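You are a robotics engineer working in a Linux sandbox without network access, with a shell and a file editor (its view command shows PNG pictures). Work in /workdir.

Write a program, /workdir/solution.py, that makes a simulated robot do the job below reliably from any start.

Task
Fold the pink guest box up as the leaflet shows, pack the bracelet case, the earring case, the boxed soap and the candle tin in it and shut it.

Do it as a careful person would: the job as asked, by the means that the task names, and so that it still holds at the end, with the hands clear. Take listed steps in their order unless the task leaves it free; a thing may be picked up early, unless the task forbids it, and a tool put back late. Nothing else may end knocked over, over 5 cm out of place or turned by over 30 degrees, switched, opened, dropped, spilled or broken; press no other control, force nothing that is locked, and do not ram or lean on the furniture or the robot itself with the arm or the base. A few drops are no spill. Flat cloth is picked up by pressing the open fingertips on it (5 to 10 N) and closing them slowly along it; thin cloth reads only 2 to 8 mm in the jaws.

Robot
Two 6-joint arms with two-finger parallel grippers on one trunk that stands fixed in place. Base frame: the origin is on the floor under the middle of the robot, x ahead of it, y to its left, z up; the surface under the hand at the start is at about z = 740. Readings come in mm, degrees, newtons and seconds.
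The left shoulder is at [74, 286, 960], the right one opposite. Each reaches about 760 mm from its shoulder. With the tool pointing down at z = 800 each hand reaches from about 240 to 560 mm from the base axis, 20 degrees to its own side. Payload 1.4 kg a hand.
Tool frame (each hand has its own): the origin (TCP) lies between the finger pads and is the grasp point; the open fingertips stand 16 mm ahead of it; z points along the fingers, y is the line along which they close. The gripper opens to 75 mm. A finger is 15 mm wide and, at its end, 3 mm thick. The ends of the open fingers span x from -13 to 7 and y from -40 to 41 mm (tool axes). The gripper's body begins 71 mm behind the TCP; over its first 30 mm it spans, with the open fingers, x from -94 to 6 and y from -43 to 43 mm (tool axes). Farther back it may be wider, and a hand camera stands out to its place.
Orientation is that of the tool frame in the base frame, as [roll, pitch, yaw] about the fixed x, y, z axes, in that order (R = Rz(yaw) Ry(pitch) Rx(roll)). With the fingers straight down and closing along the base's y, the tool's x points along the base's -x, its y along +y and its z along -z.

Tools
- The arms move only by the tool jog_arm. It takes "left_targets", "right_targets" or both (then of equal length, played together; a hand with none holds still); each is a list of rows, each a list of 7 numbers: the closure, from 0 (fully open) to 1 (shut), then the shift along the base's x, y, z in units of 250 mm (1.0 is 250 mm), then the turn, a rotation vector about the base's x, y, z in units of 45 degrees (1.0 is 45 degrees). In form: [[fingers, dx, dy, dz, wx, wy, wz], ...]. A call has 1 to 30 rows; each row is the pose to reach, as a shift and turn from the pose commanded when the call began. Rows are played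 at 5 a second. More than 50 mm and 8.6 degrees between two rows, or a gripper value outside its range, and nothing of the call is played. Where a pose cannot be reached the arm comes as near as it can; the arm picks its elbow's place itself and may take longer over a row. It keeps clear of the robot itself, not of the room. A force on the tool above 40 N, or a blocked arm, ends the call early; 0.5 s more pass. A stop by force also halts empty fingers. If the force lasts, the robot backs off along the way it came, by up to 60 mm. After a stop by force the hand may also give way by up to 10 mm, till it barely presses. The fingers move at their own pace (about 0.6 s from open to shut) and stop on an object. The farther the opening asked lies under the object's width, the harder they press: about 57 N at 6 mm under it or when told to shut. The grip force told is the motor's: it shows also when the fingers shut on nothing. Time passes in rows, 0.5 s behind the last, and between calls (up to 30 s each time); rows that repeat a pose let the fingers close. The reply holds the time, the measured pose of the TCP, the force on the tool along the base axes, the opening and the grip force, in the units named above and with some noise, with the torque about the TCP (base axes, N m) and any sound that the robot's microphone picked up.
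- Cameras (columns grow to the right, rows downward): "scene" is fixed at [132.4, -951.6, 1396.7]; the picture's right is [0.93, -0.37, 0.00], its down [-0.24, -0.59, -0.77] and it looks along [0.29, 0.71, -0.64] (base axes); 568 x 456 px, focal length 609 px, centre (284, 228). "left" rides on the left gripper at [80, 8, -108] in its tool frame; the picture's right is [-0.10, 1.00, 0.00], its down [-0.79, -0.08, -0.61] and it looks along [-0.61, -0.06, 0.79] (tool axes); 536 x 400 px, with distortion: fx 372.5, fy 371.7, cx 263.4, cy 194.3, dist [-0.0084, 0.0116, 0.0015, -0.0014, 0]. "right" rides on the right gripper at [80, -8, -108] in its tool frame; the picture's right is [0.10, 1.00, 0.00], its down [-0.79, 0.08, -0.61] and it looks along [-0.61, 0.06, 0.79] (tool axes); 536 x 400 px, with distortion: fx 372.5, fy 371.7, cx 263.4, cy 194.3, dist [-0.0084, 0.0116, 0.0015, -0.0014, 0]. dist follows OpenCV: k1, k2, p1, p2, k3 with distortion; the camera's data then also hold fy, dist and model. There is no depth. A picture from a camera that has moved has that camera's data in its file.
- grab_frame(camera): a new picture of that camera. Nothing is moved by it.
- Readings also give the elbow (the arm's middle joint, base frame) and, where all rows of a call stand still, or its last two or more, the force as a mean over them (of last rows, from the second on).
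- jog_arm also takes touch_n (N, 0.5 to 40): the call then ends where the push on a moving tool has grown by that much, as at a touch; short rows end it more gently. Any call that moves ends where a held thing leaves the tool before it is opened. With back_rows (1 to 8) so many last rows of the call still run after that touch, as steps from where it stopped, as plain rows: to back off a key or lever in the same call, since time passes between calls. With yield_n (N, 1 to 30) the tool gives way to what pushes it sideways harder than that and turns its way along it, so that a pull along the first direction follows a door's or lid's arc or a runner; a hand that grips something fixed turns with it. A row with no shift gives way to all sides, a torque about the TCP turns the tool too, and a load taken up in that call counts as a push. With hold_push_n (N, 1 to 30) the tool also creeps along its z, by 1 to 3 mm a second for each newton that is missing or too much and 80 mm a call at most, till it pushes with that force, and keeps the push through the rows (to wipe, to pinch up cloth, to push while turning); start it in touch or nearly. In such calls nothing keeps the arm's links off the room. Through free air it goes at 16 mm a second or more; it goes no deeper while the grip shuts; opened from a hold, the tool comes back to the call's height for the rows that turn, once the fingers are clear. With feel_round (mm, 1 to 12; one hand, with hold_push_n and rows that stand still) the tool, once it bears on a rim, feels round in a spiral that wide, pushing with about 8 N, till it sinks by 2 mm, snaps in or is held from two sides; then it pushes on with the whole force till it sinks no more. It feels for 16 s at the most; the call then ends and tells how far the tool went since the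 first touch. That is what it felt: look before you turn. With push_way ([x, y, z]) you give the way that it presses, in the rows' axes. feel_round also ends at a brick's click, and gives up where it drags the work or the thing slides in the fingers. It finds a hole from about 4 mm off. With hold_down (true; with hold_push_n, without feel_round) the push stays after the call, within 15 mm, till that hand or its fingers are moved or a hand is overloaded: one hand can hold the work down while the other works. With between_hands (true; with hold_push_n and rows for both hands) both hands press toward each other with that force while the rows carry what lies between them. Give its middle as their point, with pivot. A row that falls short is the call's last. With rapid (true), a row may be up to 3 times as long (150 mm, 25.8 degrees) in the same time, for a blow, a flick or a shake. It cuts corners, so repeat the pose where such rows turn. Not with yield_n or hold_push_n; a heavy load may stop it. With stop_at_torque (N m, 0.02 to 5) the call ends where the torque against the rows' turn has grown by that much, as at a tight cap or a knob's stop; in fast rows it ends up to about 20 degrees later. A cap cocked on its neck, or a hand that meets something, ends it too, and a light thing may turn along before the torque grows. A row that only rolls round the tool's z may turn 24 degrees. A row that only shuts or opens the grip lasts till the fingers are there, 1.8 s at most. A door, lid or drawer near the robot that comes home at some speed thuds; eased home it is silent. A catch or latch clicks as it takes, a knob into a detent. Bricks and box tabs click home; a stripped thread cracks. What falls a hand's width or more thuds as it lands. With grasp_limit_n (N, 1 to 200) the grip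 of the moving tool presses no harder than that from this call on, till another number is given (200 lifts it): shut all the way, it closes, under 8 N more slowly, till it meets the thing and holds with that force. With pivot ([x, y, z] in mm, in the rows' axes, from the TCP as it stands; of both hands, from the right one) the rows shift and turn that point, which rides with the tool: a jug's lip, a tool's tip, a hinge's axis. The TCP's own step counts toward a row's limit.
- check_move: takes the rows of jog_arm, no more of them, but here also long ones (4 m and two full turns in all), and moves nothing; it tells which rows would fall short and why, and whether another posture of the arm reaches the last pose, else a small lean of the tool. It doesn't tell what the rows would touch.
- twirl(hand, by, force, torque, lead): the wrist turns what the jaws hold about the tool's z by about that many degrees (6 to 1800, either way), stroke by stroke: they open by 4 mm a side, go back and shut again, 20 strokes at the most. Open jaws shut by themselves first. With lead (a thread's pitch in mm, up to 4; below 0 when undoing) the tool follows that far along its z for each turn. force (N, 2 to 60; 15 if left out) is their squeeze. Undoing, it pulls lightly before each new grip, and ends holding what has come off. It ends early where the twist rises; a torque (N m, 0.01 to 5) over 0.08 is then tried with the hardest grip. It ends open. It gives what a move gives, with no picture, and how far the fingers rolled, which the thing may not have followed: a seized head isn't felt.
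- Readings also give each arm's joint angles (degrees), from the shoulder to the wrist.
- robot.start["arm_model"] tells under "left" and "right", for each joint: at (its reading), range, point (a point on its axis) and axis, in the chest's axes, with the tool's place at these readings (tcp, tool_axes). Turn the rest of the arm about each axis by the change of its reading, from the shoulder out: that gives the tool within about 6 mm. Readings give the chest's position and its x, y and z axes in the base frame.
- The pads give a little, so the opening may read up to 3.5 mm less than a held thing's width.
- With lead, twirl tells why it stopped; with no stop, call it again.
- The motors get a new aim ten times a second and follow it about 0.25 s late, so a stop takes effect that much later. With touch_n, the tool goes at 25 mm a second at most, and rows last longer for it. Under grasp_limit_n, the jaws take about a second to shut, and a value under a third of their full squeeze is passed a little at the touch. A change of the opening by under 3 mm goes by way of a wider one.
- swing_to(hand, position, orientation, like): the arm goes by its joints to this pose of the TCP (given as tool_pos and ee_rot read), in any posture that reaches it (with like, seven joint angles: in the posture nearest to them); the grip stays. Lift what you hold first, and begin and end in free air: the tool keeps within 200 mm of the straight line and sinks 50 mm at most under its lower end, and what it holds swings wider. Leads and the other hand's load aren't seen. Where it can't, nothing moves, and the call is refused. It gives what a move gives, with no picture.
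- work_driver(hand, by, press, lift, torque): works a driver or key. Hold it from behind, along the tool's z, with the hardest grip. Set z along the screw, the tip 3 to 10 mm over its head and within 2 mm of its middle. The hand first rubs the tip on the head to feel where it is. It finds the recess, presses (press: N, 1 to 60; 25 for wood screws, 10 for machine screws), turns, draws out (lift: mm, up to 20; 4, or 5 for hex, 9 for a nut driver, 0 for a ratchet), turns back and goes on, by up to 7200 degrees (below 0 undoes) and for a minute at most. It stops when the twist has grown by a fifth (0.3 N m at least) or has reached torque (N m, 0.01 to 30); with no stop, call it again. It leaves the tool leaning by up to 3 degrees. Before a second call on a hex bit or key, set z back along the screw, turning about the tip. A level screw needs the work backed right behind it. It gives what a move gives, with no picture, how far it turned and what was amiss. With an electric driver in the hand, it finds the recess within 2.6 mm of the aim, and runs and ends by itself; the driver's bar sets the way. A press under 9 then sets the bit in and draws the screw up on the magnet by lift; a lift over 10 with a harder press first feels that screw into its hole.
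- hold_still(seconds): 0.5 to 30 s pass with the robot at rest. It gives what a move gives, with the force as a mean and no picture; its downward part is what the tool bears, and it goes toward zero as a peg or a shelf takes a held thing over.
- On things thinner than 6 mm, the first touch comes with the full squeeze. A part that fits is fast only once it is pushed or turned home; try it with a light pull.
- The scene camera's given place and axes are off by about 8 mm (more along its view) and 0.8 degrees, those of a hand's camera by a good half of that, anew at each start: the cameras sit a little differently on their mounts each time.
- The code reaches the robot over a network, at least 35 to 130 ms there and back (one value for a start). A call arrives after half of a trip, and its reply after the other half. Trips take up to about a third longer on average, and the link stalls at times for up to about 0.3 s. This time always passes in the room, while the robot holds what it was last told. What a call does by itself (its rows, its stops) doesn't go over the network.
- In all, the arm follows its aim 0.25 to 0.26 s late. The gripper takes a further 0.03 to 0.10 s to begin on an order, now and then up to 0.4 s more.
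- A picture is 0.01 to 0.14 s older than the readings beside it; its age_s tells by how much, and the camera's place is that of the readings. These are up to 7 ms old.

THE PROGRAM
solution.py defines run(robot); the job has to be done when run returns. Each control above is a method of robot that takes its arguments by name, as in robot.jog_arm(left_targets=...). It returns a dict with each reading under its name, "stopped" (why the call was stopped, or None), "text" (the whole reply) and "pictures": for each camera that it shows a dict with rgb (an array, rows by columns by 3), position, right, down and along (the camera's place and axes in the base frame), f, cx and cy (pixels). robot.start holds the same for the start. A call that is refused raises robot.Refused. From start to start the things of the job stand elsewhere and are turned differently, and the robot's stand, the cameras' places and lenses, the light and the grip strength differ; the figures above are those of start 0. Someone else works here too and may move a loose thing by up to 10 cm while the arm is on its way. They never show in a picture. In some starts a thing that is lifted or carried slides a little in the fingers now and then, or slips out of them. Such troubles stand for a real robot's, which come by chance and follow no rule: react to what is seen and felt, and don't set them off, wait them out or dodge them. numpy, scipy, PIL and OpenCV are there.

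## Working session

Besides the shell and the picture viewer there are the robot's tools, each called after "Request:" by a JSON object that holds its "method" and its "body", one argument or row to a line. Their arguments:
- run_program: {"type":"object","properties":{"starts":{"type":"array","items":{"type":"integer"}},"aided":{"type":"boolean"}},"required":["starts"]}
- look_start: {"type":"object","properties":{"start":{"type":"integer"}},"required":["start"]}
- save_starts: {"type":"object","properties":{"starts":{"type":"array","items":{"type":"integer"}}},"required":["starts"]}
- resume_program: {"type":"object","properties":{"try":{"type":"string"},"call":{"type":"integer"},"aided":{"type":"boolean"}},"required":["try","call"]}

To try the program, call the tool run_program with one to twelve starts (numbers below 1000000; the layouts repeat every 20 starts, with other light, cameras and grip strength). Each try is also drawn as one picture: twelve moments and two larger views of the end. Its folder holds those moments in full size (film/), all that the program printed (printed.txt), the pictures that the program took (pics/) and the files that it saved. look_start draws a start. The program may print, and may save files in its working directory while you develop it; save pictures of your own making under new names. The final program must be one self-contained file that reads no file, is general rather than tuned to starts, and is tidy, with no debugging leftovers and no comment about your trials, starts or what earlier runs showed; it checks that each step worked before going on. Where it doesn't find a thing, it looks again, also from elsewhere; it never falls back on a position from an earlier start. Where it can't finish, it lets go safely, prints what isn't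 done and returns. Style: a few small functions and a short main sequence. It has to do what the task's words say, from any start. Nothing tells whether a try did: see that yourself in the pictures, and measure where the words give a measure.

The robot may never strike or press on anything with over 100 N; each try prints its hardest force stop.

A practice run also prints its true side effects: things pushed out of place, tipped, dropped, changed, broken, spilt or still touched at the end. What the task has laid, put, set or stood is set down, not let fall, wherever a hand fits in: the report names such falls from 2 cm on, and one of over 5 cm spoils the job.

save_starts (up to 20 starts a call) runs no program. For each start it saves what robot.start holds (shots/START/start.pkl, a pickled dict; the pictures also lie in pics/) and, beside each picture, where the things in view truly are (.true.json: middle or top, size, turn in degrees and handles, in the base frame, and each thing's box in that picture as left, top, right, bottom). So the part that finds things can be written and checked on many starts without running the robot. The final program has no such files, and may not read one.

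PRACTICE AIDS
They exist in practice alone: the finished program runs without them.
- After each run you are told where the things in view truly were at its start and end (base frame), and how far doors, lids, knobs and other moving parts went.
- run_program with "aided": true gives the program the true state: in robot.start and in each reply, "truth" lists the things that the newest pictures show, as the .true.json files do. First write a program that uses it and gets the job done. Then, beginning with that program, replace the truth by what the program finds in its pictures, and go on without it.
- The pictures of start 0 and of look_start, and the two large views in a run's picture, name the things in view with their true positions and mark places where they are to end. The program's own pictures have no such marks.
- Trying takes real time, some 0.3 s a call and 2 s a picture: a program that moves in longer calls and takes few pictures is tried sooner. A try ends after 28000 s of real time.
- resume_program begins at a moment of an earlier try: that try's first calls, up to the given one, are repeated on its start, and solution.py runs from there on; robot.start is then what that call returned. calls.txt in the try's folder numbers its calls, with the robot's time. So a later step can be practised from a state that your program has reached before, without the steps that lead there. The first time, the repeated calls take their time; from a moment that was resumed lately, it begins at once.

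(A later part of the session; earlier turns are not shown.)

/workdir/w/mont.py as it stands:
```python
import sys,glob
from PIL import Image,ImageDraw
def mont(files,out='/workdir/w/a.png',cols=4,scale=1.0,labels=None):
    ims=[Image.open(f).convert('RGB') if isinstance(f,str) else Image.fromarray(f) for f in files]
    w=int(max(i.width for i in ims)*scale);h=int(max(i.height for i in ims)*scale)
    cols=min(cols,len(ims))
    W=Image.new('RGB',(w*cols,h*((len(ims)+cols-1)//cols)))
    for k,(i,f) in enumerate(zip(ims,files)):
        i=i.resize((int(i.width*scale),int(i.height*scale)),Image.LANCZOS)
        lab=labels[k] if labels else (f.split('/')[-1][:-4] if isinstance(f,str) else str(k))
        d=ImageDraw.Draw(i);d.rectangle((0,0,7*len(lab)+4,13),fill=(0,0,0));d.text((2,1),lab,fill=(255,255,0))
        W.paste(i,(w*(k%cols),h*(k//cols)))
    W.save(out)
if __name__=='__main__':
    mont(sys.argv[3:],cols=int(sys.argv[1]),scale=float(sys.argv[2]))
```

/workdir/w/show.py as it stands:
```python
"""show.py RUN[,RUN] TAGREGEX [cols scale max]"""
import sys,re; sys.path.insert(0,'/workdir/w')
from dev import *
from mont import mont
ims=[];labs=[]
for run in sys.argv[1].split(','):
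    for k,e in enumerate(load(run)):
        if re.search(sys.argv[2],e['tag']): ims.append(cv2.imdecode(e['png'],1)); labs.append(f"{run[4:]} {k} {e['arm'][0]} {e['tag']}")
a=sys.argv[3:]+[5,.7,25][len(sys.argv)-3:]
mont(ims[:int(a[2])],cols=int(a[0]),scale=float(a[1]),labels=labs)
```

Request:
{"method": "run_program", "body": {
  "starts": [17,0,11,2,19,8],
  "aided": true
}}

```text
start 17: the program ran to its end; ended at 843 s after 455 calls; force stops 0; side effects: none; picture: runs/045_start17/film.png
truly, at the start (base frame, mm): pink guest box middle [348.0, -28.0, 750.0], turned 180.0 degrees; bracelet case middle [478.0, 340.0, 760.0], turned 69.0 degrees; pink guest box inside top [348.0, -30.0, 752.0], turned 180.0 degrees; earring case middle [278.0, 437.0, 753.0], turned -94.0 degrees; boxed soap middle [210.0, 180.0, 760.0], turned 60.0 degrees; candle tin middle [366.0, -557.0, 753.0], turned 57.0 degrees; pink guest box inner wall middle [348.0, 149.0, 750.0], turned to 0.0 degrees (shut 90.0, open 0.0); pink guest box wall top middle [348.0, 120.0, 750.0], turned to -0.0 degrees (shut 90.0, open 0.0); pink guest box front wall middle [348.0, 90.0, 750.0], turned to -0.0 degrees (shut 90.0, open 0.0); pink guest box lid flap middle [348.0, -368.0, 750.0], turned to 0.0 degrees (shut 90.0, open 0.0); pink guest box right front ear middle [235.0, 89.0, 750.0], turned to -0.0 degrees (shut 90.0, open 0.0); pink guest box left front ear middle [461.0, 89.0, 750.0], turned to -0.0 degrees (shut 90.0, open 0.0); pink guest box right lid wing middle [245.0, -263.0, 750.0], turned to 0.0 degrees (shut 90.0, open 0.0); pink guest box lid middle [348.0, -260.0, 750.0], turned to 0.0 degrees (shut 90.0, open 0.0); pink guest box right side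 middle [235.0, -28.0, 750.0], turned to 0.0 degrees (shut 90.0, open 0.0); packing board middle [348.0, -50.0, 744.0], turned -90.0 degrees
truly, at the end (base frame, mm): pink guest box middle [390.0, -15.0, 750.0], turned 177.0 degrees; pink guest box wall top middle [395.0, 74.0, 804.0], turned to 89.3 degrees (shut 90.0, open 0.0); pink guest box inner wall middle [394.0, 70.0, 777.0], turned to 90.0 degrees (shut 90.0, open 0.0); pink guest box back wall middle [385.0, -107.0, 777.0], turned to 87.8 degrees (shut 90.0, open 0.0); packing board middle [348.0, -50.0, 744.0], turned -90.0 degrees; pink guest box right side middle [304.0, -10.0, 777.0], turned to 90.0 degrees (shut 90.0, open 0.0); pink guest box lid middle [390.0, -22.0, 801.0], turned to 94.1 degrees (shut 90.0, open 0.0); pink guest box left lid wing middle [470.0, -23.0, 780.0], turned to 94.7 degrees (shut 90.0, open 0.0); pink guest box left side middle [477.0, -19.0, 777.0], turned to 90.0 degrees (shut 90.0, open 0.0); pink polishing cloth middle [591.0, -534.0, 779.0]; guest box leaflet middle [669.0, -56.0, 873.0], turned -103.0 degrees
truly, parts that move: pink guest box inner wall turns from 90 (shut) to 0 (open) degrees: 0 at the start, -0.1 to 108.3 on the way, 90 at the end; pink guest box wall top turns from 90 (shut) to 0 (open) degrees: -0 at the start, -0 to 97.1 on the way, 89.3 at the end; pink guest box front wall turns from 90 (shut) to 0 (open) degrees: -0 at the start, -0.3 to 90.7 on the way, 89.5 at the end; pink guest box lid flap turns from 90 (shut) to 0 (open) degrees: 0 at the start, 0 to 122.3 on the way, 85.7 at the end; pink guest box right front ear turns from 90 (shut) to 0 (open) degrees: -0 at the start, -72.9 to 139.4 on the way, 89.6 at the end; pink guest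 box left front ear turns from 90 (shut) to 0 (open) degrees: -0 at the start, -73.1 to 138.9 on the way, 89.6 at the end; pink guest box right lid wing turns from 90 (shut) to 0 (open) degrees: 0 at the start, 0 to 165.6 on the way, 89.8 at the end; pink guest box lid turns from 90 (shut) to 0 (open) degrees: 0 at the start, -2.5 to 94.1 on the way, 94.1 at the end

start 0: the program ran to its end; ended at 733 s after 388 calls; force stops 1, the hardest at 40 N; side effects: none; picture: runs/045_start0/film.png
truly, at the start (base frame, mm): pink guest box middle [433.0, -181.0, 750.0], turned 179.0 degrees; bracelet case middle [338.0, 202.0, 760.0], turned -40.0 degrees; pink guest box inside top [433.0, -183.0, 752.0], turned 179.0 degrees; earring case middle [384.0, 73.0, 762.0], turned 19.0 degrees; boxed soap middle [470.0, 200.0, 760.0], turned 52.0 degrees; candle tin middle [433.0, -608.0, 762.0], turned 136.0 degrees; pink guest box right back ear middle [318.0, -297.0, 750.0], turned to 0.0 degrees (shut 90.0, open 0.0); pink guest box right side middle [320.0, -179.0, 750.0], turned to 0.0 degrees (shut 90.0, open 0.0); pink guest box back wall middle [431.0, -299.0, 750.0], turned to -0.0 degrees (shut 90.0, open 0.0); packing board middle [433.0, -203.0, 744.0], turned -91.0 degrees; pink guest box right front ear middle [322.0, -62.0, 750.0], turned to -0.0 degrees (shut 90.0, open 0.0); pink guest box right lid wing middle [326.0, -414.0, 750.0], turned to 0.0 degrees (shut 90.0, open 0.0); pink guest box lid middle [429.0, -412.0, 750.0], turned to 0.0 degrees (shut 90.0, open 0.0); pink guest box front wall middle [435.0, -63.0, 750.0], turned to -0.0 degrees (shut 90.0, open 0.0); pink guest box inner wall middle [436.0, -3.0, 750.0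], turned to 0.0 degrees (shut 90.0, open 0.0); pink guest box wall top middle [435.0, -33.0, 750.0], turned to -0.0 degrees (shut 90.0, open 0.0)
truly, at the end (base frame, mm): pink guest box middle [409.0, -33.0, 750.0], turned 176.0 degrees; bracelet case middle [534.0, 118.0, 760.0], turned 88.0 degrees; pink guest box inside top [409.0, -35.0, 752.0], turned 176.0 degrees; earring case middle [402.0, 298.0, 753.0], turned -1.0 degrees; boxed soap middle [470.0, 200.0, 760.0], turned 52.0 degrees; candle tin middle [433.0, -608.0, 762.0], turned 136.0 degrees; pink guest box wall top middle [415.0, 55.0, 804.0], turned to 87.8 degrees (shut 90.0, open 0.0); pink guest box front wall middle [416.0, 58.0, 777.0], turned to 89.5 degrees (shut 90.0, open 0.0); pink guest box inner wall middle [415.0, 51.0, 778.0], turned to 91.4 degrees (shut 90.0, open 0.0); pink guest box left front ear middle [472.0, 51.0, 777.0], turned to 89.6 degrees (shut 90.0, open 0.0); pink guest box left back ear middle [459.0, -126.0, 777.0], turned to 89.3 degrees (shut 90.0, open 0.0); pink guest box left lid wing middle [492.0, -275.0, 760.0], turned to 26.3 degrees (shut 90.0, open 0.0); pink guest box lid middle [392.0, -264.0, 751.0], turned to -0.2 degrees (shut 90.0, open 0.0); packing board middle [432.0, -203.0, 744.0], turned -91.0 degrees; pink guest box back wall middle [400.0, -151.0, 751.0], turned to 0.1 degrees (shut 90.0, open 0.0); pink guest box right back ear middle [345.0, -118.0, 777.0], turned to 89.2 degrees (shut 90.0, open 0.0)
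truly, parts that move: pink guest box right back ear turns from 90 (shut) to 0 (open) degrees: 0 at the start, -62.2 to 157.2 on the way, 89.2 at the end; pink guest box right side turns from 90 (shut) to 0 (open) degrees: 0 at the start, 0 to 157.4 on the way, 90 at the end; pink guest box back wall turns from 90 (shut) to 0 (open) degrees: -0 at the start, -0.3 to 0.5 on the way, 0.1 at the end; pink guest box right front ear turns from 90 (shut) to 0 (open) degrees: -0 at the start, -66.8 to 140.1 on the way, 89.6 at the end; pink guest box right lid wing turns from 90 (shut) to 0 (open) degrees: 0 at the start, 0 to 0 on the way, 0 at the end; pink guest box lid turns from 90 (shut) to 0 (open) degrees: 0 at the start, -0.4 to 0.2 on the way, -0.2 at the end; pink guest box front wall turns from 90 (shut) to 0 (open) degrees: -0 at the start, -0.8 to 90.2 on the way, 89.5 at the end; pink guest box inner wall turns from 90 (shut) to 0 (open) degrees: 0 at the start, -0.3 to 111.5 on the way, 91.4 at the end

start 11: the program ran to its end; ended at 222 s after 138 calls; force stops 0; side effects: none; picture: runs/045_start11/film.png
truly, at the start (base frame, mm): pink guest box middle [290.0, -166.0, 750.0], turned -179.0 degrees; bracelet case middle [212.0, 256.0, 759.0], turned 176.0 degrees; pink guest box inside top [290.0, -167.0, 752.0], turned -179.0 degrees; earring case middle [313.0, 124.0, 762.0], turned 136.0 degrees; boxed soap middle [327.0, 256.0, 760.0], turned 94.0 degrees; candle tin middle [317.0, -610.0, 762.0], turned 144.0 degrees; pink guest box inner wall middle [287.0, 12.0, 750.0], turned to 0.0 degrees (shut 90.0, open 0.0); packing board middle [291.0, -187.0, 744.0], turned -89.0 degrees; pink guest box back wall middle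 [293.0, -284.0, 750.0], turned to -0.0 degrees (shut 90.0, open 0.0); pink guest box left side middle [404.0, -163.0, 750.0], turned to -0.0 degrees (shut 90.0, open 0.0); pink guest box wall top middle [287.0, -18.0, 750.0], turned to 0.0 degrees (shut 90.0, open 0.0); pink guest box left back ear middle [406.0, -281.0, 750.0], turned to 0.0 degrees (shut 90.0, open 0.0); pink guest box front wall middle [288.0, -47.0, 750.0], turned to -0.0 degrees (shut 90.0, open 0.0); pink guest box right side middle [177.0, -168.0, 750.0], turned to -0.0 degrees (shut 90.0, open 0.0); pink guest box left front ear middle [401.0, -46.0, 750.0], turned to -0.0 degrees (shut 90.0, open 0.0); pink guest box lid middle [295.0, -397.0, 750.0], turned to 0.0 degrees (shut 90.0, open 0.0)
truly, at the end (base frame, mm): pink guest box middle [376.0, -91.0, 751.0], turned 179.0 degrees; pink guest box inside top [376.0, -93.0, 752.0], turned 179.0 degrees; earring case middle [402.0, 178.0, 762.0], turned -89.0 degrees; boxed soap middle [327.0, 257.0, 759.0], turned 94.0 degrees; candle tin middle [317.0, -610.0, 762.0], turned 144.0 degrees; pink guest box inner wall middle [381.0, 87.0, 752.0], turned to 0.0 degrees (shut 90.0, open 0.0); pink guest box wall top middle [380.0, 57.0, 751.0], turned to 0.3 degrees (shut 90.0, open 0.0); pink guest box front wall middle [379.0, 27.0, 751.0], turned to 0.7 degrees (shut 90.0, open 0.0); pink guest box left front ear middle [474.0, 23.0, 777.0], turned to -13.7 degrees (shut 90.0, open 0.0); pink guest box back wall middle [373.0, -209.0, 751.0], turned to -0.3 degrees (shut 90.0, open 0.0); pink guest box left back ear middle [468.0, -210.0, 777.0], turned to -14.0 degrees (shut 90.0, open 0.0); packing board middle [291.0, -187.0, 744.0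], turned -89.0 degrees; pink guest box right back ear middle [260.0, -206.0, 751.0], turned to 0.1 degrees (shut 90.0, open 0.0); pink guest box right front ear middle [266.0, 29.0, 751.0], turned to 0.7 degrees (shut 90.0, open 0.0); pink guest box lid middle [370.0, -322.0, 750.0], turned to 0.2 degrees (shut 90.0, open 0.0); pink guest box left side middle [464.0, -93.0, 777.0], turned to 86.6 degrees (shut 90.0, open 0.0)
truly, parts that move: pink guest box inner wall turns from 90 (shut) to 0 (open) degrees: 0 at the start, 0 to 0 on the way, 0 at the end; pink guest box back wall turns from 90 (shut) to 0 (open) degrees: -0 at the start, -0.3 to 0.2 on the way, -0.3 at the end; pink guest box left side turns from 90 (shut) to 0 (open) degrees: -0 at the start, -0 to 150.3 on the way, 86.6 at the end; pink guest box wall top turns from 90 (shut) to 0 (open) degrees: 0 at the start, 0 to 0.3 on the way, 0.3 at the end; pink guest box left back ear turns from 90 (shut) to 0 (open) degrees: 0 at the start, -34.1 to 0.1 on the way, -14 at the end; pink guest box front wall turns from 90 (shut) to 0 (open) degrees: -0 at the start, -0 to 0.7 on the way, 0.7 at the end; pink guest box right side turns from 90 (shut) to 0 (open) degrees: -0 at the start, -0 to -0 on the way, 0 at the end; pink guest box left front ear turns from 90 (shut) to 0 (open) degrees: -0 at the start, -33.7 to -0 on the way, -13.7 at the end

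start 2: the program ran to its end; ended at 223 s after 134 calls; force stops 0; side effects: none; picture: runs/045_start2/film.png
truly, at the start (base frame, mm): pink guest box middle [458.0, 10.0, 750.0], turned 173.0 degrees; bracelet case middle [506.0, 327.0, 760.0], turned 54.0 degrees; pink guest box inside top [457.0, 8.0, 752.0], turned 173.0 degrees; earring case middle [403.0, 407.0, 759.0], turned -119.0 degrees; boxed soap middle [724.0, 216.0, 751.0], turned 88.0 degrees; candle tin middle [425.0, -510.0, 758.0], turned -76.0 degrees; pink guest box lid flap middle [414.0, -327.0, 750.0], turned to 0.0 degrees (shut 90.0, open 0.0); pink guest box right lid wing middle [325.0, -210.0, 750.0], turned to 0.0 degrees (shut 90.0, open 0.0); pink guest box lid middle [428.0, -220.0, 750.0], turned to 0.0 degrees (shut 90.0, open 0.0); pink guest box left lid wing middle [529.0, -236.0, 750.0], turned to 0.0 degrees (shut 90.0, open 0.0); ultrasonic cleaner plug middle [-17.0, -710.0, 854.0], turned -90.0 degrees; pink guest box back wall middle [442.0, -107.0, 750.0], turned to -0.0 degrees (shut 90.0, open 0.0)
truly, at the end (base frame, mm): pink guest box middle [417.0, 12.0, 751.0], turned 174.0 degrees; bracelet case middle [506.0, 327.0, 760.0], turned 54.0 degrees; pink guest box inside top [417.0, 11.0, 752.0], turned 174.0 degrees; earring case middle [403.0, 408.0, 759.0], turned -119.0 degrees; boxed soap middle [724.0, 216.0, 751.0], turned 88.0 degrees; candle tin middle [425.0, -510.0, 758.0], turned -77.0 degrees; pink guest box inner wall middle [435.0, 189.0, 751.0], turned to -0.0 degrees (shut 90.0, open 0.0); pink guest box right back ear middle [300.0, -87.0, 777.0], turned to -40.7 degrees (shut 90.0, open 0.0); pink guest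 box wall top middle [432.0, 160.0, 751.0], turned to -0.0 degrees (shut 90.0, open 0.0); pink guest box right front ear middle [323.0, 133.0, 777.0], turned to -40.7 degrees (shut 90.0, open 0.0); pink guest box back wall middle [405.0, -105.0, 751.0], turned to -0.0 degrees (shut 90.0, open 0.0); pink guest box front wall middle [429.0, 130.0, 751.0], turned to 0.0 degrees (shut 90.0, open 0.0); pink guest box right side middle [330.0, 21.0, 777.0], turned to 88.9 degrees (shut 90.0, open 0.0); pink guest box lid middle [393.0, -218.0, 750.0], turned to 0.0 degrees (shut 90.0, open 0.0); packing board middle [444.0, -47.0, 744.0], turned -90.0 degrees; pink guest box left back ear middle [517.0, -116.0, 751.0], turned to 0.4 degrees (shut 90.0, open 0.0)
truly, parts that move: pink guest box lid flap turns from 90 (shut) to 0 (open) degrees: 0 at the start, 0 to 0 on the way, 0 at the end; pink guest box right lid wing turns from 90 (shut) to 0 (open) degrees: 0 at the start, 0 to 0.1 on the way, 0.1 at the end; pink guest box lid turns from 90 (shut) to 0 (open) degrees: 0 at the start, -0.1 to 0 on the way, 0 at the end; pink guest box left lid wing turns from 90 (shut) to 0 (open) degrees: 0 at the start, 0 to 0 on the way, -0 at the end; pink guest box back wall turns from 90 (shut) to 0 (open) degrees: -0 at the start, -0 to 0.1 on the way, -0 at the end; pink guest box left back ear turns from 90 (shut) to 0 (open) degrees: 0 at the start, 0 to 0.4 on the way, 0.4 at the end; pink guest box left side turns from 90 (shut) to 0 (open) degrees: -0 at the start, -0 to -0 on the way, 0 at the end; pink guest box right front ear turns from 90 (shut) to 0 (open) degrees: -0 at the start, -76.8 to 0.1 on the way, -40.7 at the end

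start 19: the program ran to its end; ended at 239 s after 148 calls; force stops 0; side effects: none; picture: runs/045_start19/film.png
truly, at the start (base frame, mm): pink guest box middle [498.0, -78.0, 750.0], turned 180.0 degrees; bracelet case middle [628.0, 296.0, 760.0], turned 0.0 degrees; pink guest box inside top [498.0, -80.0, 752.0], turned 180.0 degrees; earring case middle [640.0, 125.0, 762.0], turned 93.0 degrees; boxed soap middle [393.0, 190.0, 760.0], turned 145.0 degrees; candle tin middle [511.0, -510.0, 762.0], turned -143.0 degrees; pink guest box right front ear middle [385.0, 39.0, 750.0], turned to -0.0 degrees (shut 90.0, open 0.0); pink guest box right back ear middle [385.0, -196.0, 750.0], turned to 0.0 degrees (shut 90.0, open 0.0); pink guest box right side middle [385.0, -78.0, 750.0], turned to 0.0 degrees (shut 90.0, open 0.0); pink guest box inner wall middle [498.0, 99.0, 750.0], turned to 0.0 degrees (shut 90.0, open 0.0); pink guest box wall top middle [498.0, 70.0, 750.0], turned to -0.0 degrees (shut 90.0, open 0.0); pink guest box front wall middle [498.0, 40.0, 750.0], turned to -0.0 degrees (shut 90.0, open 0.0); pink guest box right lid wing middle [395.0, -313.0, 750.0], turned to 0.0 degrees (shut 90.0, open 0.0); pink guest box back wall middle [498.0, -197.0, 750.0], turned to -0.0 degrees (shut 90.0, open 0.0); packing board middle [498.0, -100.0, 744.0], turned -90.0 degrees; pink guest box lid middle [498.0, -310.0, 750.0], turned to 0.0 degrees (shut 90.0, open 0.0)
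truly, at the end (base frame, mm): pink guest box middle [413.0, -12.0, 750.0], turned 179.0 degrees; bracelet case middle [628.0, 296.0, 760.0], turned 0.0 degrees; earring case middle [640.0, 125.0, 762.0], turned 93.0 degrees; boxed soap middle [394.0, 303.0, 760.0], turned 0.0 degrees; candle tin middle [511.0, -510.0, 762.0], turned -143.0 degrees; packing board middle [498.0, -100.0, 744.0], turned -90.0 degrees; pink guest box left back ear middle [523.0, -131.0, 760.0], turned to 0.1 degrees (shut 90.0, open 0.0); pink guest box left side middle [524.0, -14.0, 760.0], turned to 21.6 degrees (shut 90.0, open 0.0); pink guest box back wall middle [411.0, -130.0, 751.0], turned to 0.0 degrees (shut 90.0, open 0.0); pink guest box inner wall middle [416.0, 165.0, 750.0], turned to -0.0 degrees (shut 90.0, open 0.0); pink guest box left lid wing middle [512.0, -248.0, 751.0], turned to 0.0 degrees (shut 90.0, open 0.0); pink guest box left front ear middle [526.0, 104.0, 760.0], turned to 0.5 degrees (shut 90.0, open 0.0); pink guest box wall top middle [415.0, 136.0, 751.0], turned to -0.0 degrees (shut 90.0, open 0.0); pink guest box lid middle [410.0, -243.0, 751.0], turned to -0.0 degrees (shut 90.0, open 0.0); pink guest box right side middle [326.0, -11.0, 777.0], turned to 88.6 degrees (shut 90.0, open 0.0); pink guest box right back ear middle [309.0, -123.0, 777.0], turned to -32.6 degrees (shut 90.0, open 0.0)
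truly, parts that move: pink guest box right front ear turns from 90 (shut) to 0 (open) degrees: -0 at the start, -67.6 to -0 on the way, -35.2 at the end; pink guest box right back ear turns from 90 (shut) to 0 (open) degrees: 0 at the start, -62.6 to 0.1 on the way, -32.6 at the end; pink guest box right side turns from 90 (shut) to 0 (open) degrees: 0 at the start, 0 to 157.7 on the way, 88.6 at the end; pink guest box inner wall turns from 90 (shut) to 0 (open) degrees: 0 at the start, 0 to 0 on the way, -0 at the end; pink guest box wall top turns from 90 (shut) to 0 (open) degrees: -0 at the start, -0 to -0 on the way, -0 at the end; pink guest box front wall turns from 90 (shut) to 0 (open) degrees: -0 at the start, -0 to 0.3 on the way, 0 at the end; pink guest box right lid wing turns from 90 (shut) to 0 (open) degrees: 0 at the start, 0 to 0 on the way, 0 at the end; pink guest box back wall turns from 90 (shut) to 0 (open) degrees: -0 at the start, -0 to 0.2 on the way, 0 at the end

start 8: the program ran to its end; ended at 450 s after 259 calls; force stops 0; side effects: none; picture: runs/045_start8/film.png
truly, at the start (base frame, mm): pink guest box middle [346.0, -79.0, 750.0], turned -179.0 degrees; bracelet case middle [330.0, 308.0, 760.0], turned -144.0 degrees; pink guest box inside top [346.0, -80.0, 752.0], turned -179.0 degrees; earring case middle [218.0, 163.0, 762.0], turned 115.0 degrees; boxed soap middle [444.0, 347.0, 759.0], turned 48.0 degrees; candle tin middle [503.0, -434.0, 762.0], turned -2.0 degrees; pink guest box inner wall middle [344.0, 99.0, 750.0], turned to 0.0 degrees (shut 90.0, open 0.0); pink guest box wall top middle [344.0, 70.0, 750.0], turned to 0.0 degrees (shut 90.0, open 0.0); pink guest box right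 side middle [233.0, -80.0, 750.0], turned to -0.0 degrees (shut 90.0, open 0.0); pink guest box front wall middle [345.0, 40.0, 750.0], turned to -0.0 degrees (shut 90.0, open 0.0); packing board middle [347.0, -100.0, 744.0], turned -89.0 degrees; pink guest box right back ear middle [235.0, -198.0, 750.0], turned to 0.0 degrees (shut 90.0, open 0.0); pink guest box back wall middle [348.0, -197.0, 750.0], turned to -0.0 degrees (shut 90.0, open 0.0); pink guest box right front ear middle [232.0, 37.0, 750.0], turned to -0.0 degrees (shut 90.0, open 0.0); pink guest box left front ear middle [458.0, 41.0, 750.0], turned to -0.0 degrees (shut 90.0, open 0.0); pink guest box left side middle [459.0, -77.0, 750.0], turned to -0.0 degrees (shut 90.0, open 0.0)
truly, at the end (base frame, mm): pink guest box middle [398.0, -85.0, 751.0], turned -179.0 degrees; bracelet case middle [329.0, 308.0, 760.0], turned -144.0 degrees; pink guest box inside top [398.0, -87.0, 752.0], turned -179.0 degrees; earring case middle [218.0, 163.0, 762.0], turned 115.0 degrees; boxed soap middle [444.0, 348.0, 759.0], turned 48.0 degrees; candle tin middle [371.0, -576.0, 753.0], turned -60.0 degrees; pink guest box right lid wing middle [299.0, -321.0, 751.0], turned to 0.0 degrees (shut 90.0, open 0.0); pink guest box lid middle [402.0, -316.0, 750.0], turned to 0.0 degrees (shut 90.0, open 0.0); pink guest box lid flap middle [404.0, -424.0, 750.0], turned to 0.0 degrees (shut 90.0, open 0.0); pink guest box inner wall middle [394.0, 91.0, 760.0], turned to 7.7 degrees (shut 90.0, open 0.0); pink guest box wall top middle [395.0, 63.0, 751.0], turned to 10.2 degrees (shut 90.0, open 0.0); pink guest box right back ear middle [342.0, -174.0, 777.0], turned to 89.3 degrees (shut 90.0, open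 0.0); pink guest box back wall middle [400.0, -203.0, 750.0], turned to 0.0 degrees (shut 90.0, open 0.0); pink guest box right front ear middle [291.0, 25.0, 777.0], turned to -37.1 degrees (shut 90.0, open 0.0); pink guest box front wall middle [395.0, 33.0, 751.0], turned to -0.2 degrees (shut 90.0, open 0.0); pink guest box left lid wing middle [505.0, -318.0, 750.0], turned to 0.0 degrees (shut 90.0, open 0.0)
truly, parts that move: pink guest box inner wall turns from 90 (shut) to 0 (open) degrees: 0 at the start, -0.9 to 24.3 on the way, 7.7 at the end; pink guest box wall top turns from 90 (shut) to 0 (open) degrees: 0 at the start, 0 to 32.6 on the way, 10.2 at the end; pink guest box right side turns from 90 (shut) to 0 (open) degrees: -0 at the start, -0 to 158.7 on the way, 89.7 at the end; pink guest box front wall turns from 90 (shut) to 0 (open) degrees: -0 at the start, -0.4 to 0.4 on the way, -0.2 at the end; pink guest box right back ear turns from 90 (shut) to 0 (open) degrees: 0 at the start, -66.9 to 157 on the way, 89.3 at the end; pink guest box back wall turns from 90 (shut) to 0 (open) degrees: -0 at the start, -0.1 to 0.2 on the way, 0 at the end; pink guest box right front ear turns from 90 (shut) to 0 (open) degrees: -0 at the start, -70.8 to 0.2 on the way, -37.1 at the end; pink guest box left front ear turns from 90 (shut) to 0 (open) degrees: -0 at the start, -73.4 to -0 on the way, -37.7 at the end
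```

```bash
cd /workdir; cat runs/045_start17/log.txt | cut -c1-170; for s in 0 11 2 19 8; do echo == $s; tail -12 runs/045_start$s/log.txt | cut -c1-260; done
```

```text
   offset [-0.3  0.2 -0.2 -0.1 -0.2  0.1]
   offset [-0.2  0.3 -0.2 -0.1 -0.2  0.1]
   offset [-0.1  0.1  0.  -0.1 -0.3 -0.2]
   offset [-0.1 -0.   0.   0.  -0.3 -0.1]
blank 1.9840622755028736 [344. -20.   0.] 0.0
TRUE base [348. -28. 752.] -0.0
left 11 [ 3.32  9.36  3.38  0.09 -0.88  0.08 -0.03  0.28  0.46  0.63 -0.61 -0.83 -3.29 -0.26 -4.93 -0.31  0.11  0.02  0.    0.02 -0.02  0.44  0.87  0.  ] [0.7 1.  1.5 2. 
right 11 [ 6.89  9.51 -0.25 -0.65 -0.56 -0.11  0.    0.19  0.25  1.86  0.98 -0.62 -2.3  -5.55  0.44 -0.36 -0.2   0.09  0.    0.01  0.01  0.57  0.66  0.  ] [0.7 0.6 0.3 0.
KEPT calibrated 59 75.0
    bracelet case [130. 368.   8.] 69 0 
    earring case [-70. 465.   1.] -94 0 
    boxed soap [-138.  208.    8.] 60 0 
    candle tin [  18. -529.    1.] 57 0 
76 held [ 1. -1.] 0  Sf=10 | r [ 74.6 -67.6  -1.8] off [-23.6  -1.6 -18.3] w 0
81 see far side [ 1. -1.] 0   
86 held [-7.  0.] 0  Sf=42 | r [ 97.6 -66.8  11.7] off [-0.9  0.2 -4.7] w 49
91 see far side [-8.  0.] 0  Sf=20 
96 top [-8.  0.] 0  Sf=147 Eff=-27 Ebf=-27 | r [  2.6 -68.1  16.1] off [ 0.3 -2.1 -2.1] w 75
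103 see far side [-9.  0.] 0  Eff=-37 Ebf=-37 
bring [328.1 -29.5] [51.9 -0.1  0. ]
110 see  [39.  2.] 0   
115 held [37.  2.] 0  Sn=6 Sf=89 | l [-44.1  73.3   0.1] off [ 15.1  -3.7 -16.4] w 0
120 see near side [37.  2.] 0   
125 held [41.  1.] 0  Sn=19 | l [-54.9  73.4   4.9] off [  5.9  -3.6 -11.6] w 19
130 see near side [41.  1.] 0   
135 held [45.  0.] -1  Sn=54 | l [-59.8  75.2  12.9] off [-3.  -0.8 -3.6] w 47
140 see near side [45.  0.] -1   
145 top [46.  0.] -1  Sn=147 Efn=-27 Ebn=-27 | r [ 32.6 -64.8  20.4] off [-1.   1.1  2.2] w 75
152 see near side [46.  0.] -1  Sn=91 Efn=-37 Ebn=-37 
KEPT fold_sides 152 246.7
158 top [46.  0.] -1  Ebf=157 | r [115.7 -49.6  33.4] off [-0.7  0.7 -0.6] w 2
164 see far back ear [46.  0.] -1  Ebf=90 
167 top [46.  0.] -1  Ebn=156 | r [-24.6 -50.2  33.3] off [ 1.5 -2.4 -0.7] w 3
173 see near back ear [46.  0.] -1  Ebn=90 
180 held [46.  1.] -1  Sf=80 T=2 | l [ 47.5 141.1  -0.1] off [  6.8 -16.1 -19.9] w 0
185 see inner [46.  1.] -1   
190 held [46. -3.] -1  T=30 I=20 | l [ 38.6 160.5  17.7] off [-2.1  2.4 -1.5] w 52
195 see inner [46. -4.] -1  T=10 I=5 
200 held [46. -7.] -1  T=41 I=21 | l [ 39.  155.7  17.3] off [-1.7  4.1 -0. ] w 51
205 see inner [46. -7.] -1  T=16 I=6 
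211 top [46. -7.] -1  Sf=91 Eff=139 | l [105.6  48.4  33.8] off [-1.4  0.7 -0.2] w 2
217 see far front ear [46. -7.] -1  Eff=79 
room left -15.87
224 top [46. -7.] -1  Efn=139 | l [-13.5  50.6  36. ] off [-0.5  0.8  2. ] w 2
230 see near front ear [46. -7.] -1  Efn=80 
KEPT fold_all_ears 232 412.8
237 rolled [45. -7.] -1  Efn=90 Eff=90 F=89 T=97 I=50 | l [31.6 72.7 28.4] off [-0.8 -2.3 13.9] w 26
239 shut [45. -7.] -1  T=72 I=108 | l [31.7 80.1  5.1] off [-0.8 -1.2 -5.9] w 9
   ! 240 ['heard: click, click']
240 down [45. -7.] -1  T=82 I=99 | l [32.3 80.7 -1. ] off [-0.2 -0.5 -3. ] w 9
250 see front,ridge,inner [45. -7.] -1  T=90 I=90 
KEPT fold_front 250 455.9
255 held [46. -8.] -1  Wf=10 | r [ 102.6 -255.3   -1. ] off [-25.   -1.8 -17. ] w 0
260 see far wing [47. -8.] -1   
265 held [42. -4.] -3  Wf=39 | r [ 126.5 -253.1    9.9] off [-3.   1.4 -6. ] w 41
270 see far wing [42. -5.] -3   
275 top [42. -5.] -3  Wf=165 | r [  41.8 -250.8    8.7] off [ 0.9 -0.5 -3.2] w 75
282 see far wing [42. -5.] -3  Wf=96 
287 held [40. -5.] -3  Wn=5 | r [ -37.3 -221.7   -0. ] off [ 19.3   3.5 -16.2] w 0
292 see near wing [40. -5.] -3   
297 held [40. -4.] -3  Wn=21 | r [ -44.  -222.1    2.5] off [ 14.5   3.1 -13.4] w 10
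302 see near wing [40. -4.] -3   
306 top [40. -5.] -3  Wn=165 | r [  15.6 -249.8   10.1] off [ 0.1 -1.7 -1.9] w 75
313 see near wing [40. -5.] -3  Wn=96 
318 held [40. -6.] -3  P=11 | r [  25.9 -309.8    1.2] off [  2.8  17.7 -15.1] w 0
323 see flap [40. -6.] -3   
328 held [42.  6.] -3  P=40 | r [  24.4 -329.3   12.6] off [ 1.3 -1.1 -3.8] w 41
333 see flap [42.  6.] -3  P=20 
337 top [42.  6.] -3  P=122 | r [  28.  -256.6   31.6] off [-0.1  3.6 -0.7] w 75
344 see flap [42.  6.] -3  P=70 
KEPT fold_wings 344 644.4
349 up [41.  6.] -3  L=-2 Wn=90 | r [-44.5 -74.9 151.6] off [ -0.4 -10.   -2.2] w 3
351 rest [41.  6.] -3   | r [ -50.7 -176.9  122.5] off [-0.7  2.3 -0. ] w 31
356 see back,lid [41.  6.] -3  B=29 
KEPT raise_lid 356 677.1
   home [0. 0. 0.] [ 0.6  0.9 -4.5]
360 at [41.  6.] -3   | l [129.8 367.2   7.9] off [-0.2 -0.8  4.4] w 64
361 shut [41.  6.] -3   | l [129.5 367.5   6.6] off [-0.5 -0.5  3.1] w 39
   seat [-0.7 -0.3 -1.4] [ 1.1 -1.  -1.6]
   home [0.8 1.  0. ] [ 0.7  0.3 -3.7]
366 down [41.  6.] -3   | l [39.9 11.2  9.6] off [-3.2  1.2  0.2] w 39
   home [2.6 1.5 0. ] [-0.1 -0.7 -0.4]
376 at [41.  6.] -3   | l [-68.1 467.   -0.8] off [-0.7  0.4  2.7] w 70
377 shut [41.  6.] -3   | l [-69.1 465.8  -2.7] off [-1.8 -0.7  0.8] w 0
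    earring case [-35.3 462.8   1. ] -94 0 [100.   5.   0.]
   home [ 3.4 -1.6  0. ] [-0.  -0.3 -1.6]
392 at [41.  6.] -3   | l [ 32.6 470.8  -0.4] off [-0.8  2.4  3.1] w 70
393 shut [41.  6.] -3   | l [ 31.3 469.8  -1.9] off [-2.1  1.3  1.6] w 45
   seat [ 0.7  0.2 -3.2] [ 0.1 -1.4 -2.2]
   home [0. 0. 0.] [ 0.7 -0.6 -3.3]
397 down [41.  6.] -3   | l [ -0.2 -37.7  10.6] off [-4.   4.  -0.3] w 45
room left 3.12
   home [2.1 1.7 0. ] [ 0.9  0.3 -1.8]
405 at [41.  6.] -3   | l [-138.   207.7    5.6] off [-2.2 -2.1  2.1] w 75
406 shut [41.  6.] -3   | l [-138.9  208.6    4.9] off [-3.  -1.1  1.4] w 64
   seat [-0.4 -0.1 -3.2] [ 0.1  1.2 -2.1]
   home [0. 0. 0.] [ 0.4 -0.9 -2.9]
410 down [41.  6.] -3   | l [41.8 53.9 10.8] off [-0.6 -1.4  1.9] w 64
    boxed soap [-1.6 49.  11. ] -3 0 [-1.   1.4 -1.9]
   home [-1.4  0.4  0. ] [ 1.  -0.4 -1.1]
419 at [41.  6.] -3   | r [  17.2 -528.1   -1.6] off [0.6 0.5 1.9] w 75
420 shut [41.  6.] -3   | r [  16.7 -527.8   -3. ] off [0.2 0.8 0.5] w 53
    candle tin [ 31.8 -52.4 104. ] 87 0 [-3.7  0.5  3.5]
   seat [ 0.3 -1.7 -3.9] [-0.1  1.9 -7.5]
   home [ 0.5 -1.3  0. ] [-0.3  0.1 -0.9]
425 down [41.  6.] -3   | r [ 69.9 -49.    4.8] off [-2.7  0.1 -0.7] w 53
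KEPT packed 428 789.7
432 see  [41.  6.] -3   
437 up [41.  6.] -3  B=79 L=5 | r [  36.5 -104.3  108.1] off [1.4 0.7 3.4] w 0
438 over [41.  6.] -3  B=90 L=63 | r [ 37.2 -23.2  85.3] off [-2.7 -8.6 -8.1] w 0
440 guide [41.  6.] -3  P=98 | l [42.4 80.9 64.7] off [-2.6 -2.  -0.3] w 1
442 tuck [42. 13.] -3  L=78 P=111 | r [39.1 -9.  66.5] off [ -1.7 -11.7  -4.3] w 0
445 lid [42. 13.] -3  L=92 P=89 | r [37.  -9.1 48.5] off [ -3.9 -13.7  -6.7] w 0
446 shut [42. 13.] -3   | l [41.  81.8 47.4] off [-3.5  7.9 -8.6] w 0
454 see back,lid [42. 13.] -3  B=88 L=94 
== 0
   ! 380 ['stops so far: 1, the hardest at 40 N']
   ! 381 ['stops so far: 1, the hardest at 40 N']
381 top [-26. 148.] -3   | r [ 10.6 -96.4  52.1] off [38.3  1.3 39.8] w 75
   ! 382 ['stops so far: 1, the hardest at 40 N']
   ! 383 ['stops so far: 1, the hardest at 40 N']
   ! 384 ['stops so far: 1, the hardest at 40 N']
   ! 385 ['stops so far: 1, the hardest at 40 N']
   ! 387 ['stops so far: 1, the hardest at 40 N']
388 see far wing [-26. 148.] -3   
FAILED the far wing would not stay up ['run', 'job', 'fold_wings', 'fold_over']
388 end [-26. 148.] -3   
KEPT failed 388 732.9
== 11
    earring case [120. 342.  61.] -91 0 [ 0.1  4.2 -1. ]
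   seat [ 0.9 -1.4 -2.1] [ 0.9  2.7 -1.1]
   home [0. 0. 0.] [-0.1 -0.6 -4. ]
114 down [-2.  0.] -0  Sf=87 | l [119.1 338.8   8.3] off [-1.8  1.5 -0.5] w 44
124 see  [86. 72.] -2  Sf=85 
bring [368.2 -92.8] [11.9  4.5  0. ]
131 see  [87. 73.] -2  Sf=87 
bring [369.2 -91.8] [10.9  3.6  0. ]
138 see  [87. 73.] -2   
FAILED the box could not be slid into reach ['run', 'job', 'fold_sides', 'bring']
138 end [87. 73.] -2   
KEPT failed 138 222.0
== 2
101 see near side [-1.  1.] 0   
106 top [-1.  1.] 0  Efn=-31 | r [ -6.9 -65.5  21.5] off [ 4.1 -0.3  3.3] w 75
113 see near side [-1.  1.] 0  Sn=92 Efn=-41 Ebn=-41 
bring [462.6  13.9] [-44.3  -5.4  -0. ]
120 see  [-36.  -3.] 1  Sn=88 
bring [427.6  14.6] [-9.5 -1.2 -0. ]
127 see  [-37.  -3.] 1   
bring [426.6  14.6] [-8.5 -1.  -0. ]
134 see  [-41.  -3.] 1   
FAILED the box could not be slid into reach ['run', 'job', 'fold_sides', 'bring']
134 end [-41.  -3.] 1   
KEPT failed 134 223.2
== 19
   seat [-0.  -0.2 -1.8] [ 1.3 -0.4 -1.1]
   home [0. 0. 0.] [-0.5 -0.2 -2.7]
114 down [ 4. -1.] 0   | l [-105.4  382.4    6.2] off [-5.   1.1 -0.6] w 65
124 see  [-83.  67.] 0  Sn=89 
129 held [-80.  67.] 0   | r [-8.4 -5.5 -2.6] off [-23.6  -6.5 -19.1] w 0
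134 see far side [-80.  67.] 0   
139 held [-77.  67.] -1  Sf=10 | r [-6.3 -5.6 -3.4] off [-24.6  -6.6 -19.8] w 0
144 see far side [-77.  67.] 0   
   ! 148 ['stops so far: 1', 'stopped in row 3 (right hand): the arm was blocked (hand on something outside); the commanded pose is now the measured one']
FAILED the right arm was held up ['run', 'job', 'fold_sides', 'fold_over', 'lift_edge', 'play']
148 end [-85.  66.] -1  Sf=22 
KEPT failed 148 238.8
== 8
229 see inner [52.  0.] 0  T=8 I=3 
234 held [52. -3.] 0  T=28 I=19 | l [ 42.8 164.5  15.9] off [-0.6  4.4  1. ] w 52
239 see inner [52. -3.] 0  T=9 I=4 
244 held [52. -5.] 0  T=30 I=20 | l [ 43.  161.1  15.5] off [-0.3  4.4  1.1] w 52
249 see inner [52. -5.] 0  T=10 I=6 
254 held [52. -7.] 0  T=29 I=24 | l [ 43.3 159.7  15.5] off [0.1 5.4 1.4] w 51
259 see inner [52. -7.] 0  T=10 I=8 
room None -inf
room None -inf
FAILED the hands have no room ['run', 'job', 'fold_all_ears', 'fold_ears', 'choose']
259 end [52. -7.] 0   
KEPT failed 259 449.9
```

View /workdir/runs/045_start17/film.png

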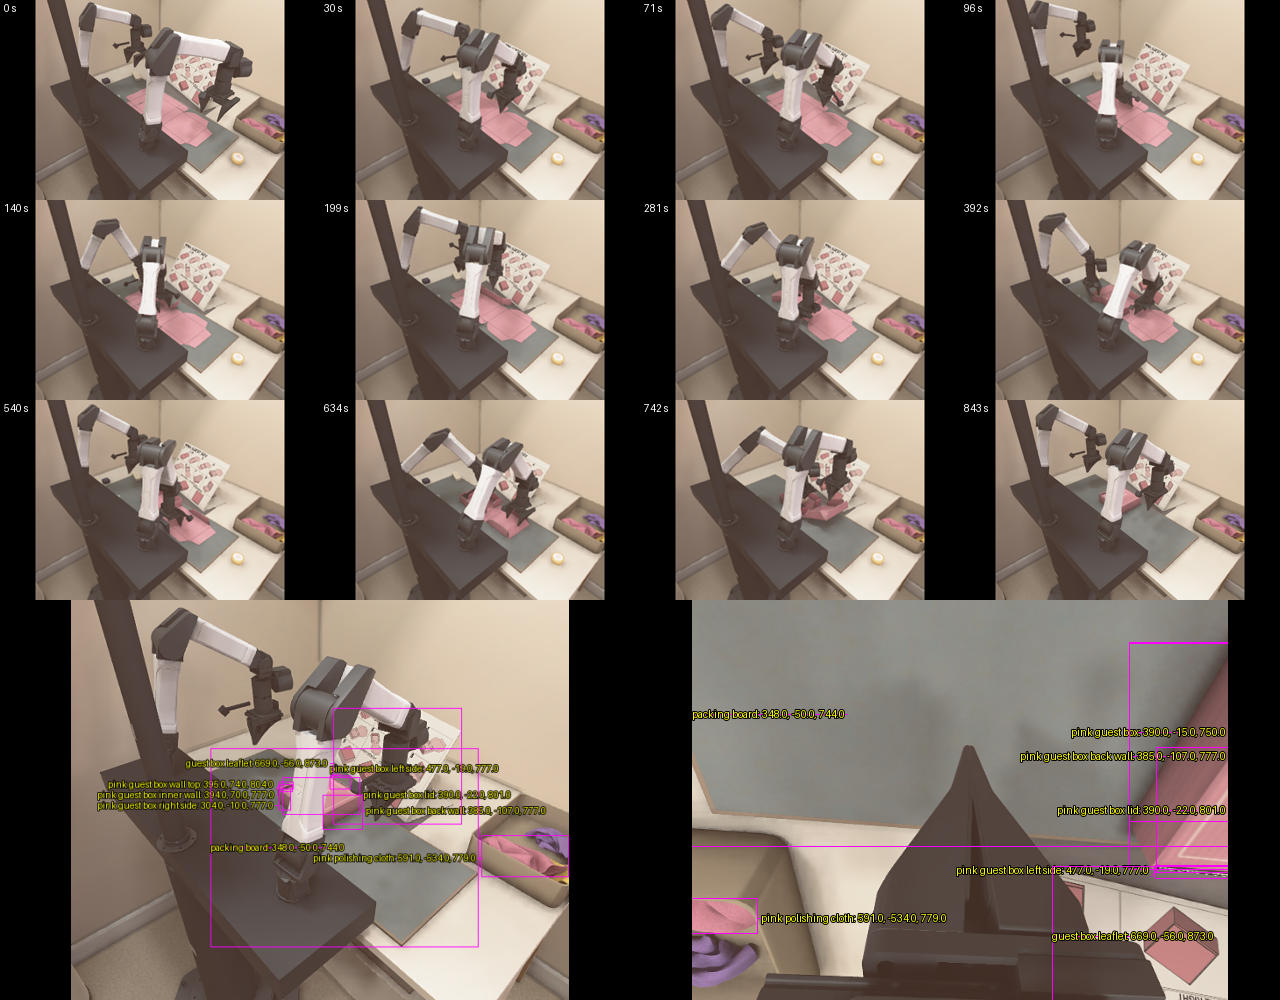

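```bash
cd /workdir; grep -v "stops so far: 1, the hardest at 40 N'\]$" runs/045_start0/log.txt | tail -n +9 | cut -c1-230 | grep -v "home\|seat\| at \[\| shut \[" ; echo; tail -n +9 runs/045_start8/log.txt | cut -c1-150| grep -v "home\|seat\| at \[\| shut \[" | head -50
```

```text
KEPT calibrated 59 75.4
    bracelet case [-101.4  381.4    8. ] -39 0 
    earring case [-53.2 253.2  10. ] 20 0 
    boxed soap [ 30.7 381.6   8. ] 53 0 
    candle tin [   7.1 -426.9   10. ] 137 0 
76 held [-1. -0.] -0  Sn=4 | r [-81.  -66.2  -1. ] off [ 17.2  -0.2 -17.5] w 0
81 see near side [-1. -0.] -0   
86 held [ 2. -1.] -0  Sn=39 | r [-104.5  -67.    12.8] off [-5.3 -1.1 -3.6] w 49
91 see near side [2. 0.] -0  Sn=15 
96 held [ 6. -1.] -0  Sn=49 | r [-98.9 -67.4  12.3] off [-4.5 -1.5 -4.2] w 49
101 see near side [ 7. -1.] -0  Sn=23 
106 top [ 7. -1.] -0  Sn=148 Efn=-29 Ebn=-29 | r [ -3.3 -67.3  20.3] off [ 0.  -0.4  2.1] w 75
113 see near side [ 7. -1.] 1  Sn=90 Efn=-35 Ebn=-32 
bring [ 446.7 -184.1] [-97.6  54.4  -0. ]
in the way earring case
125 down [ 7. -1.] 1   | l [-38.4 478.1  -1.9] off [-0.6  1.6 -0. ] w 45
135 see  [-85.  52.] 1  Sn=88 
140 held [-84.  52.] 1  Sf=7 | r [ -7.  -16.5  -0.7] off [-21.5  -3.7 -17.2] w 4
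145 see far side [-84.  52.] 1   
150 held [-91.  52.] 1  Sf=21 | r [  1.2 -13.6   0.4] off [-13.8  -0.8 -16. ] w 10
155 see far side [-91.  51.] 1  Sf=19 
160 top [-96.  49.] -2  Sf=147 Eff=-28 Ebf=-28 | r [-87.6 -20.9  15.3] off [-8.1 -6.6 -2.9] w 75
167 see far side [-96.  49.] -2  Sf=90 Ebf=-30 
KEPT fold_sides 167 267.6
bring [ 344.7 -132. ] [34.5 44.6  0. ]
174 see  [-63.  92.] -2   
181 top [-63.  92.] -2  Eff=-33 Ebf=157 | r [ 6.7 44.  32.9] off [-0.3  3.6 -1.1] w 3
187 see far back ear [-63.  92.] -2  Ebf=90 
190 top [-63.  92.] -2  Ebn=157 | r [-134.4   47.    32.8] off [ 1.1  1.5 -1.2] w 3
196 see near back ear [-63.  92.] -2  Ebn=90 
in the way bracelet case
    bracelet case [153.  214.3  80. ] 89 0 [-1.1  2.5 -1.7]
208 down [-63.  92.] -2   | l [ 97.3 298.8   6.4] off [-3.9  1.2 -0.6] w 39
216 held [-62.  96.] -2  Sf=88 T=4 | l [-62.9 243.4  -3.4] off [  1.9  -9.4 -20.1] w 0
221 see inner [-63.  96.] -2   
226 held [-63.  95.] -2  T=25 I=18 | l [-67.4 261.4  12.7] off [-2.5  6.3 -4.5] w 52
231 see inner [-63.  95.] -2  T=7 I=4 
236 held [-63.  93.] -2  T=30 I=23 | l [-66.4 259.   12.8] off [-1.5  5.6 -3.5] w 51
241 see inner [-63.  92.] -2  T=9 I=6 
246 held [-62.  89.] -2  T=28 I=25 | l [-66.3 257.   11.3] off [-1.4  5.9 -2.7] w 50
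251 see inner [-62.  89.] -2  T=10 I=8 
257 top [-63.  89.] -2  Sf=90 Eff=139 | l [ -1.5 143.4  34.1] off [-0.9  0.8  0.1] w 2
263 see far front ear [-63.  89.] -2  Eff=80 
room left -3.51
270 top [-64.  90.] -2  Efn=140 | l [-116.8  143.6   36.2] off [ 4.6 -3.3  2.2] w 2
276 see near front ear [-64.  90.] -2  Efn=81 
KEPT fold_all_ears 278 492.0
283 rolled [-64.  90.] -2  Sn=90 Efn=90 Eff=90 F=88 T=97 I=40 | l [-73.3 168.6  26.1] off [ 2.3 -3.6 11.6] w 32
   ! 286 ['heard: click, click']
286 down [-64.  90.] -2  T=81 I=100 | l [-74.4 178.7  -4.1] off [ 0.9  0.2 -6.1] w 9
296 see front,ridge,inner [-64.  90.] -2  T=88 I=91 
KEPT fold_front 296 537.0
bring [377.8 -92. ] [39.3 54.7  0. ]
303 see  [-23. 144.] -2   
308 held [-23. 143.] -2  Wf=7 | r [  27.8 -105.4   -2.9] off [-26.9  -1.1 -18.7] w 0
313 see far wing [-22. 143.] -2   
318 held [-22. 143.] -1  Wf=13 | r [  31.2 -105.9   -3.2] off [-24.4  -0.6 -19.1] w 0
323 see far wing [-22. 143.] -1   
328 held [-25. 145.] -3  Wf=23 | r [  39.5 -104.1   -3.5] off [-20.4  -0.2 -19.3] w 0
333 see far wing [-25. 145.] -3   
   ! 338 ['stops so far: 1, the hardest at 40 N', 'stopped (right hand): the force on the tool passed its limit at 40 N (the readings are from after the stop); the commanded pose is now the measured one']
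338 held [-28. 149.] -5  Wf=30 | r [  50.2 -104.9   15. ] off [ 1.9 -0.2 -0.9] w 44
343 see far wing [-26. 148.] -3  Wf=26 
348 top [-26. 148.] -3   | r [ 11.1 -96.2  53.2] off [38.8  1.5 41.2] w 75
355 see far wing [-26. 148.] -3   
359 top [-26. 148.] -3   | r [ 10.9 -95.5  53.6] off [38.7  2.2 41.4] w 75
366 see far wing [-26. 148.] -3   
370 top [-26. 148.] -3   | r [ 11.4 -95.7  54. ] off [39.1  2.  41.9] w 75
377 see far wing [-26. 148.] -3   
381 top [-26. 148.] -3   | r [ 10.6 -96.4  52.1] off [38.3  1.3 39.8] w 75
388 see far wing [-26. 148.] -3   
FAILED the far wing would not stay up ['run', 'job', 'fold_wings', 'fold_over']
388 end [-26. 148.] -3   
KEPT failed 388 732.9

KEPT calibrated 59 74.7
    bracelet case [-10.9 387.2   8. ] -145 0 
    earring case [-124.8  243.7   10. ] 114 0 
    boxed soap [103.7 424.7   7. ] 47 13 
    candle tin [ 152.3 -357.1   10. ] -3 0 
76 held [ 1. -0.] 0   | r [ 83.2 -68.   -0.3] off [-15.   -2.  -16.8] w 12
81 see far side [ 1. -0.] 0   
86 held [ 2. -0.] 0  Sf=4 | r [ 78.4 -69.2  -3.3] off [-21.1  -3.6 -19.8] w 0
91 see far side [ 2. -0.] 0   
96 held [-1.  0.] 0  Sf=15 | r [ 85.4 -66.6  -1.7] off [-15.   -0.9 -18.1] w 6
101 see far side [-1.  0.] 0   
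106 held [-9.  1.] 0  Sf=46 | r [ 95.  -65.5   9.4] off [-0.6  0.1 -7.1] w 49
111 see far side [-10.   1.] 0  Sf=23 
116 top [-10.   0.] 0  Sf=147 Eff=-28 Ebf=-28 | r [ -2.8 -76.   17.1] off [-3.4 -2.2 -1.1] w 75
123 see far side [-11.   0.] 0  Eff=-38 Ebf=-38 
bring [318.9 -80.2] [61.1 -1.   0. ]
in the way candle tin
    candle tin [  30.3 -497.6   54. ] -60 2 [ 0.6  1.1 -2.4]
134 down [-11.   0.] 0   | r [  16.7 -499.2    0.7] off [ 0.1  2.8 -0.3] w 52
144 see  [48.  0.] 0   
149 held [47.  0.] 0  Sn=8 Sf=89 | r [-34.4 -64.2  -0. ] off [ 15.6   1.8 -16.4] w 9
154 see near side [47.  0.] 0   
159 held [51.  0.] 0  Sn=41 | r [-54.8 -65.8  10.9] off [-4.3  0.2 -5.5] w 49
164 see near side [51.  0.] 0   
169 top [52.  0.] 0  Sn=148 Efn=-32 Ebn=-32 | r [ 46.5 -67.1  22.5] off [ 5.6 -1.4  4.3] w 75
176 see near side [52.  0.] 0  Sn=91 Efn=-37 Ebn=-35 
KEPT fold_sides 176 287.8
182 top [52.  0.] 0  Ebf=158 | r [122.9 -48.1  33.1] off [-0.6  0.4 -0.9] w 3
188 see far back ear [52.  0.] 0  Ebf=91 
191 top [52.  0.] 0  Sn=89 Ebn=157 | r [-17.8 -49.9  34.4] off [ 1.3 -0.8  0.4] w 2
197 see near back ear [52. -1.] 0  Ebn=90 
204 held [52.  1.] 0  Sf=85 T=2 | l [ 46.7 146.6   0.8] off [  3.4 -13.3 -15.8] w 0
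209 see inner [52.  1.] 0   
214 held [52.  3.] 0  T=6 | l [ 45.5 150.1   0.8] off [  2.1 -11.7 -15.1] w 0
219 see inner [52.  2.] 0   
224 held [52.  0.] 0  T=25 I=17 | l [ 43.1 167.2  16. ] off [-0.3  4.6  0.7] w 53
229 see inner [52.  0.] 0  T=8 I=3 
234 held [52. -3.] 0  T=28 I=19 | l [ 42.8 164.5  15.9] off [-0.6  4.4  1. ] w 52
239 see inner [52. -3.] 0  T=9 I=4 
244 held [52. -5.] 0  T=30 I=20 | l [ 43.  161.1  15.5] off [-0.3  4.4  1.1] w 52
249 see inner [52. -5.] 0  T=10 I=6 
254 held [52. -7.] 0  T=29 I=24 | l [ 43.3 159.7  15.5] off [0.1 5.4 1.4] w 51
259 see inner [52. -7.] 0  T=10 I=8 
room None -inf
room None -inf
FAILED the hands have no room ['run', 'job', 'fold_all_ears', 'fold_ears', 'choose']
259 end [52. -7.] 0   
KEPT failed 259 449.9
```

```bash
cd /workdir; python3 w/show.py 045_start17 'see' 6 .55 36
```

```text
(no output)
```

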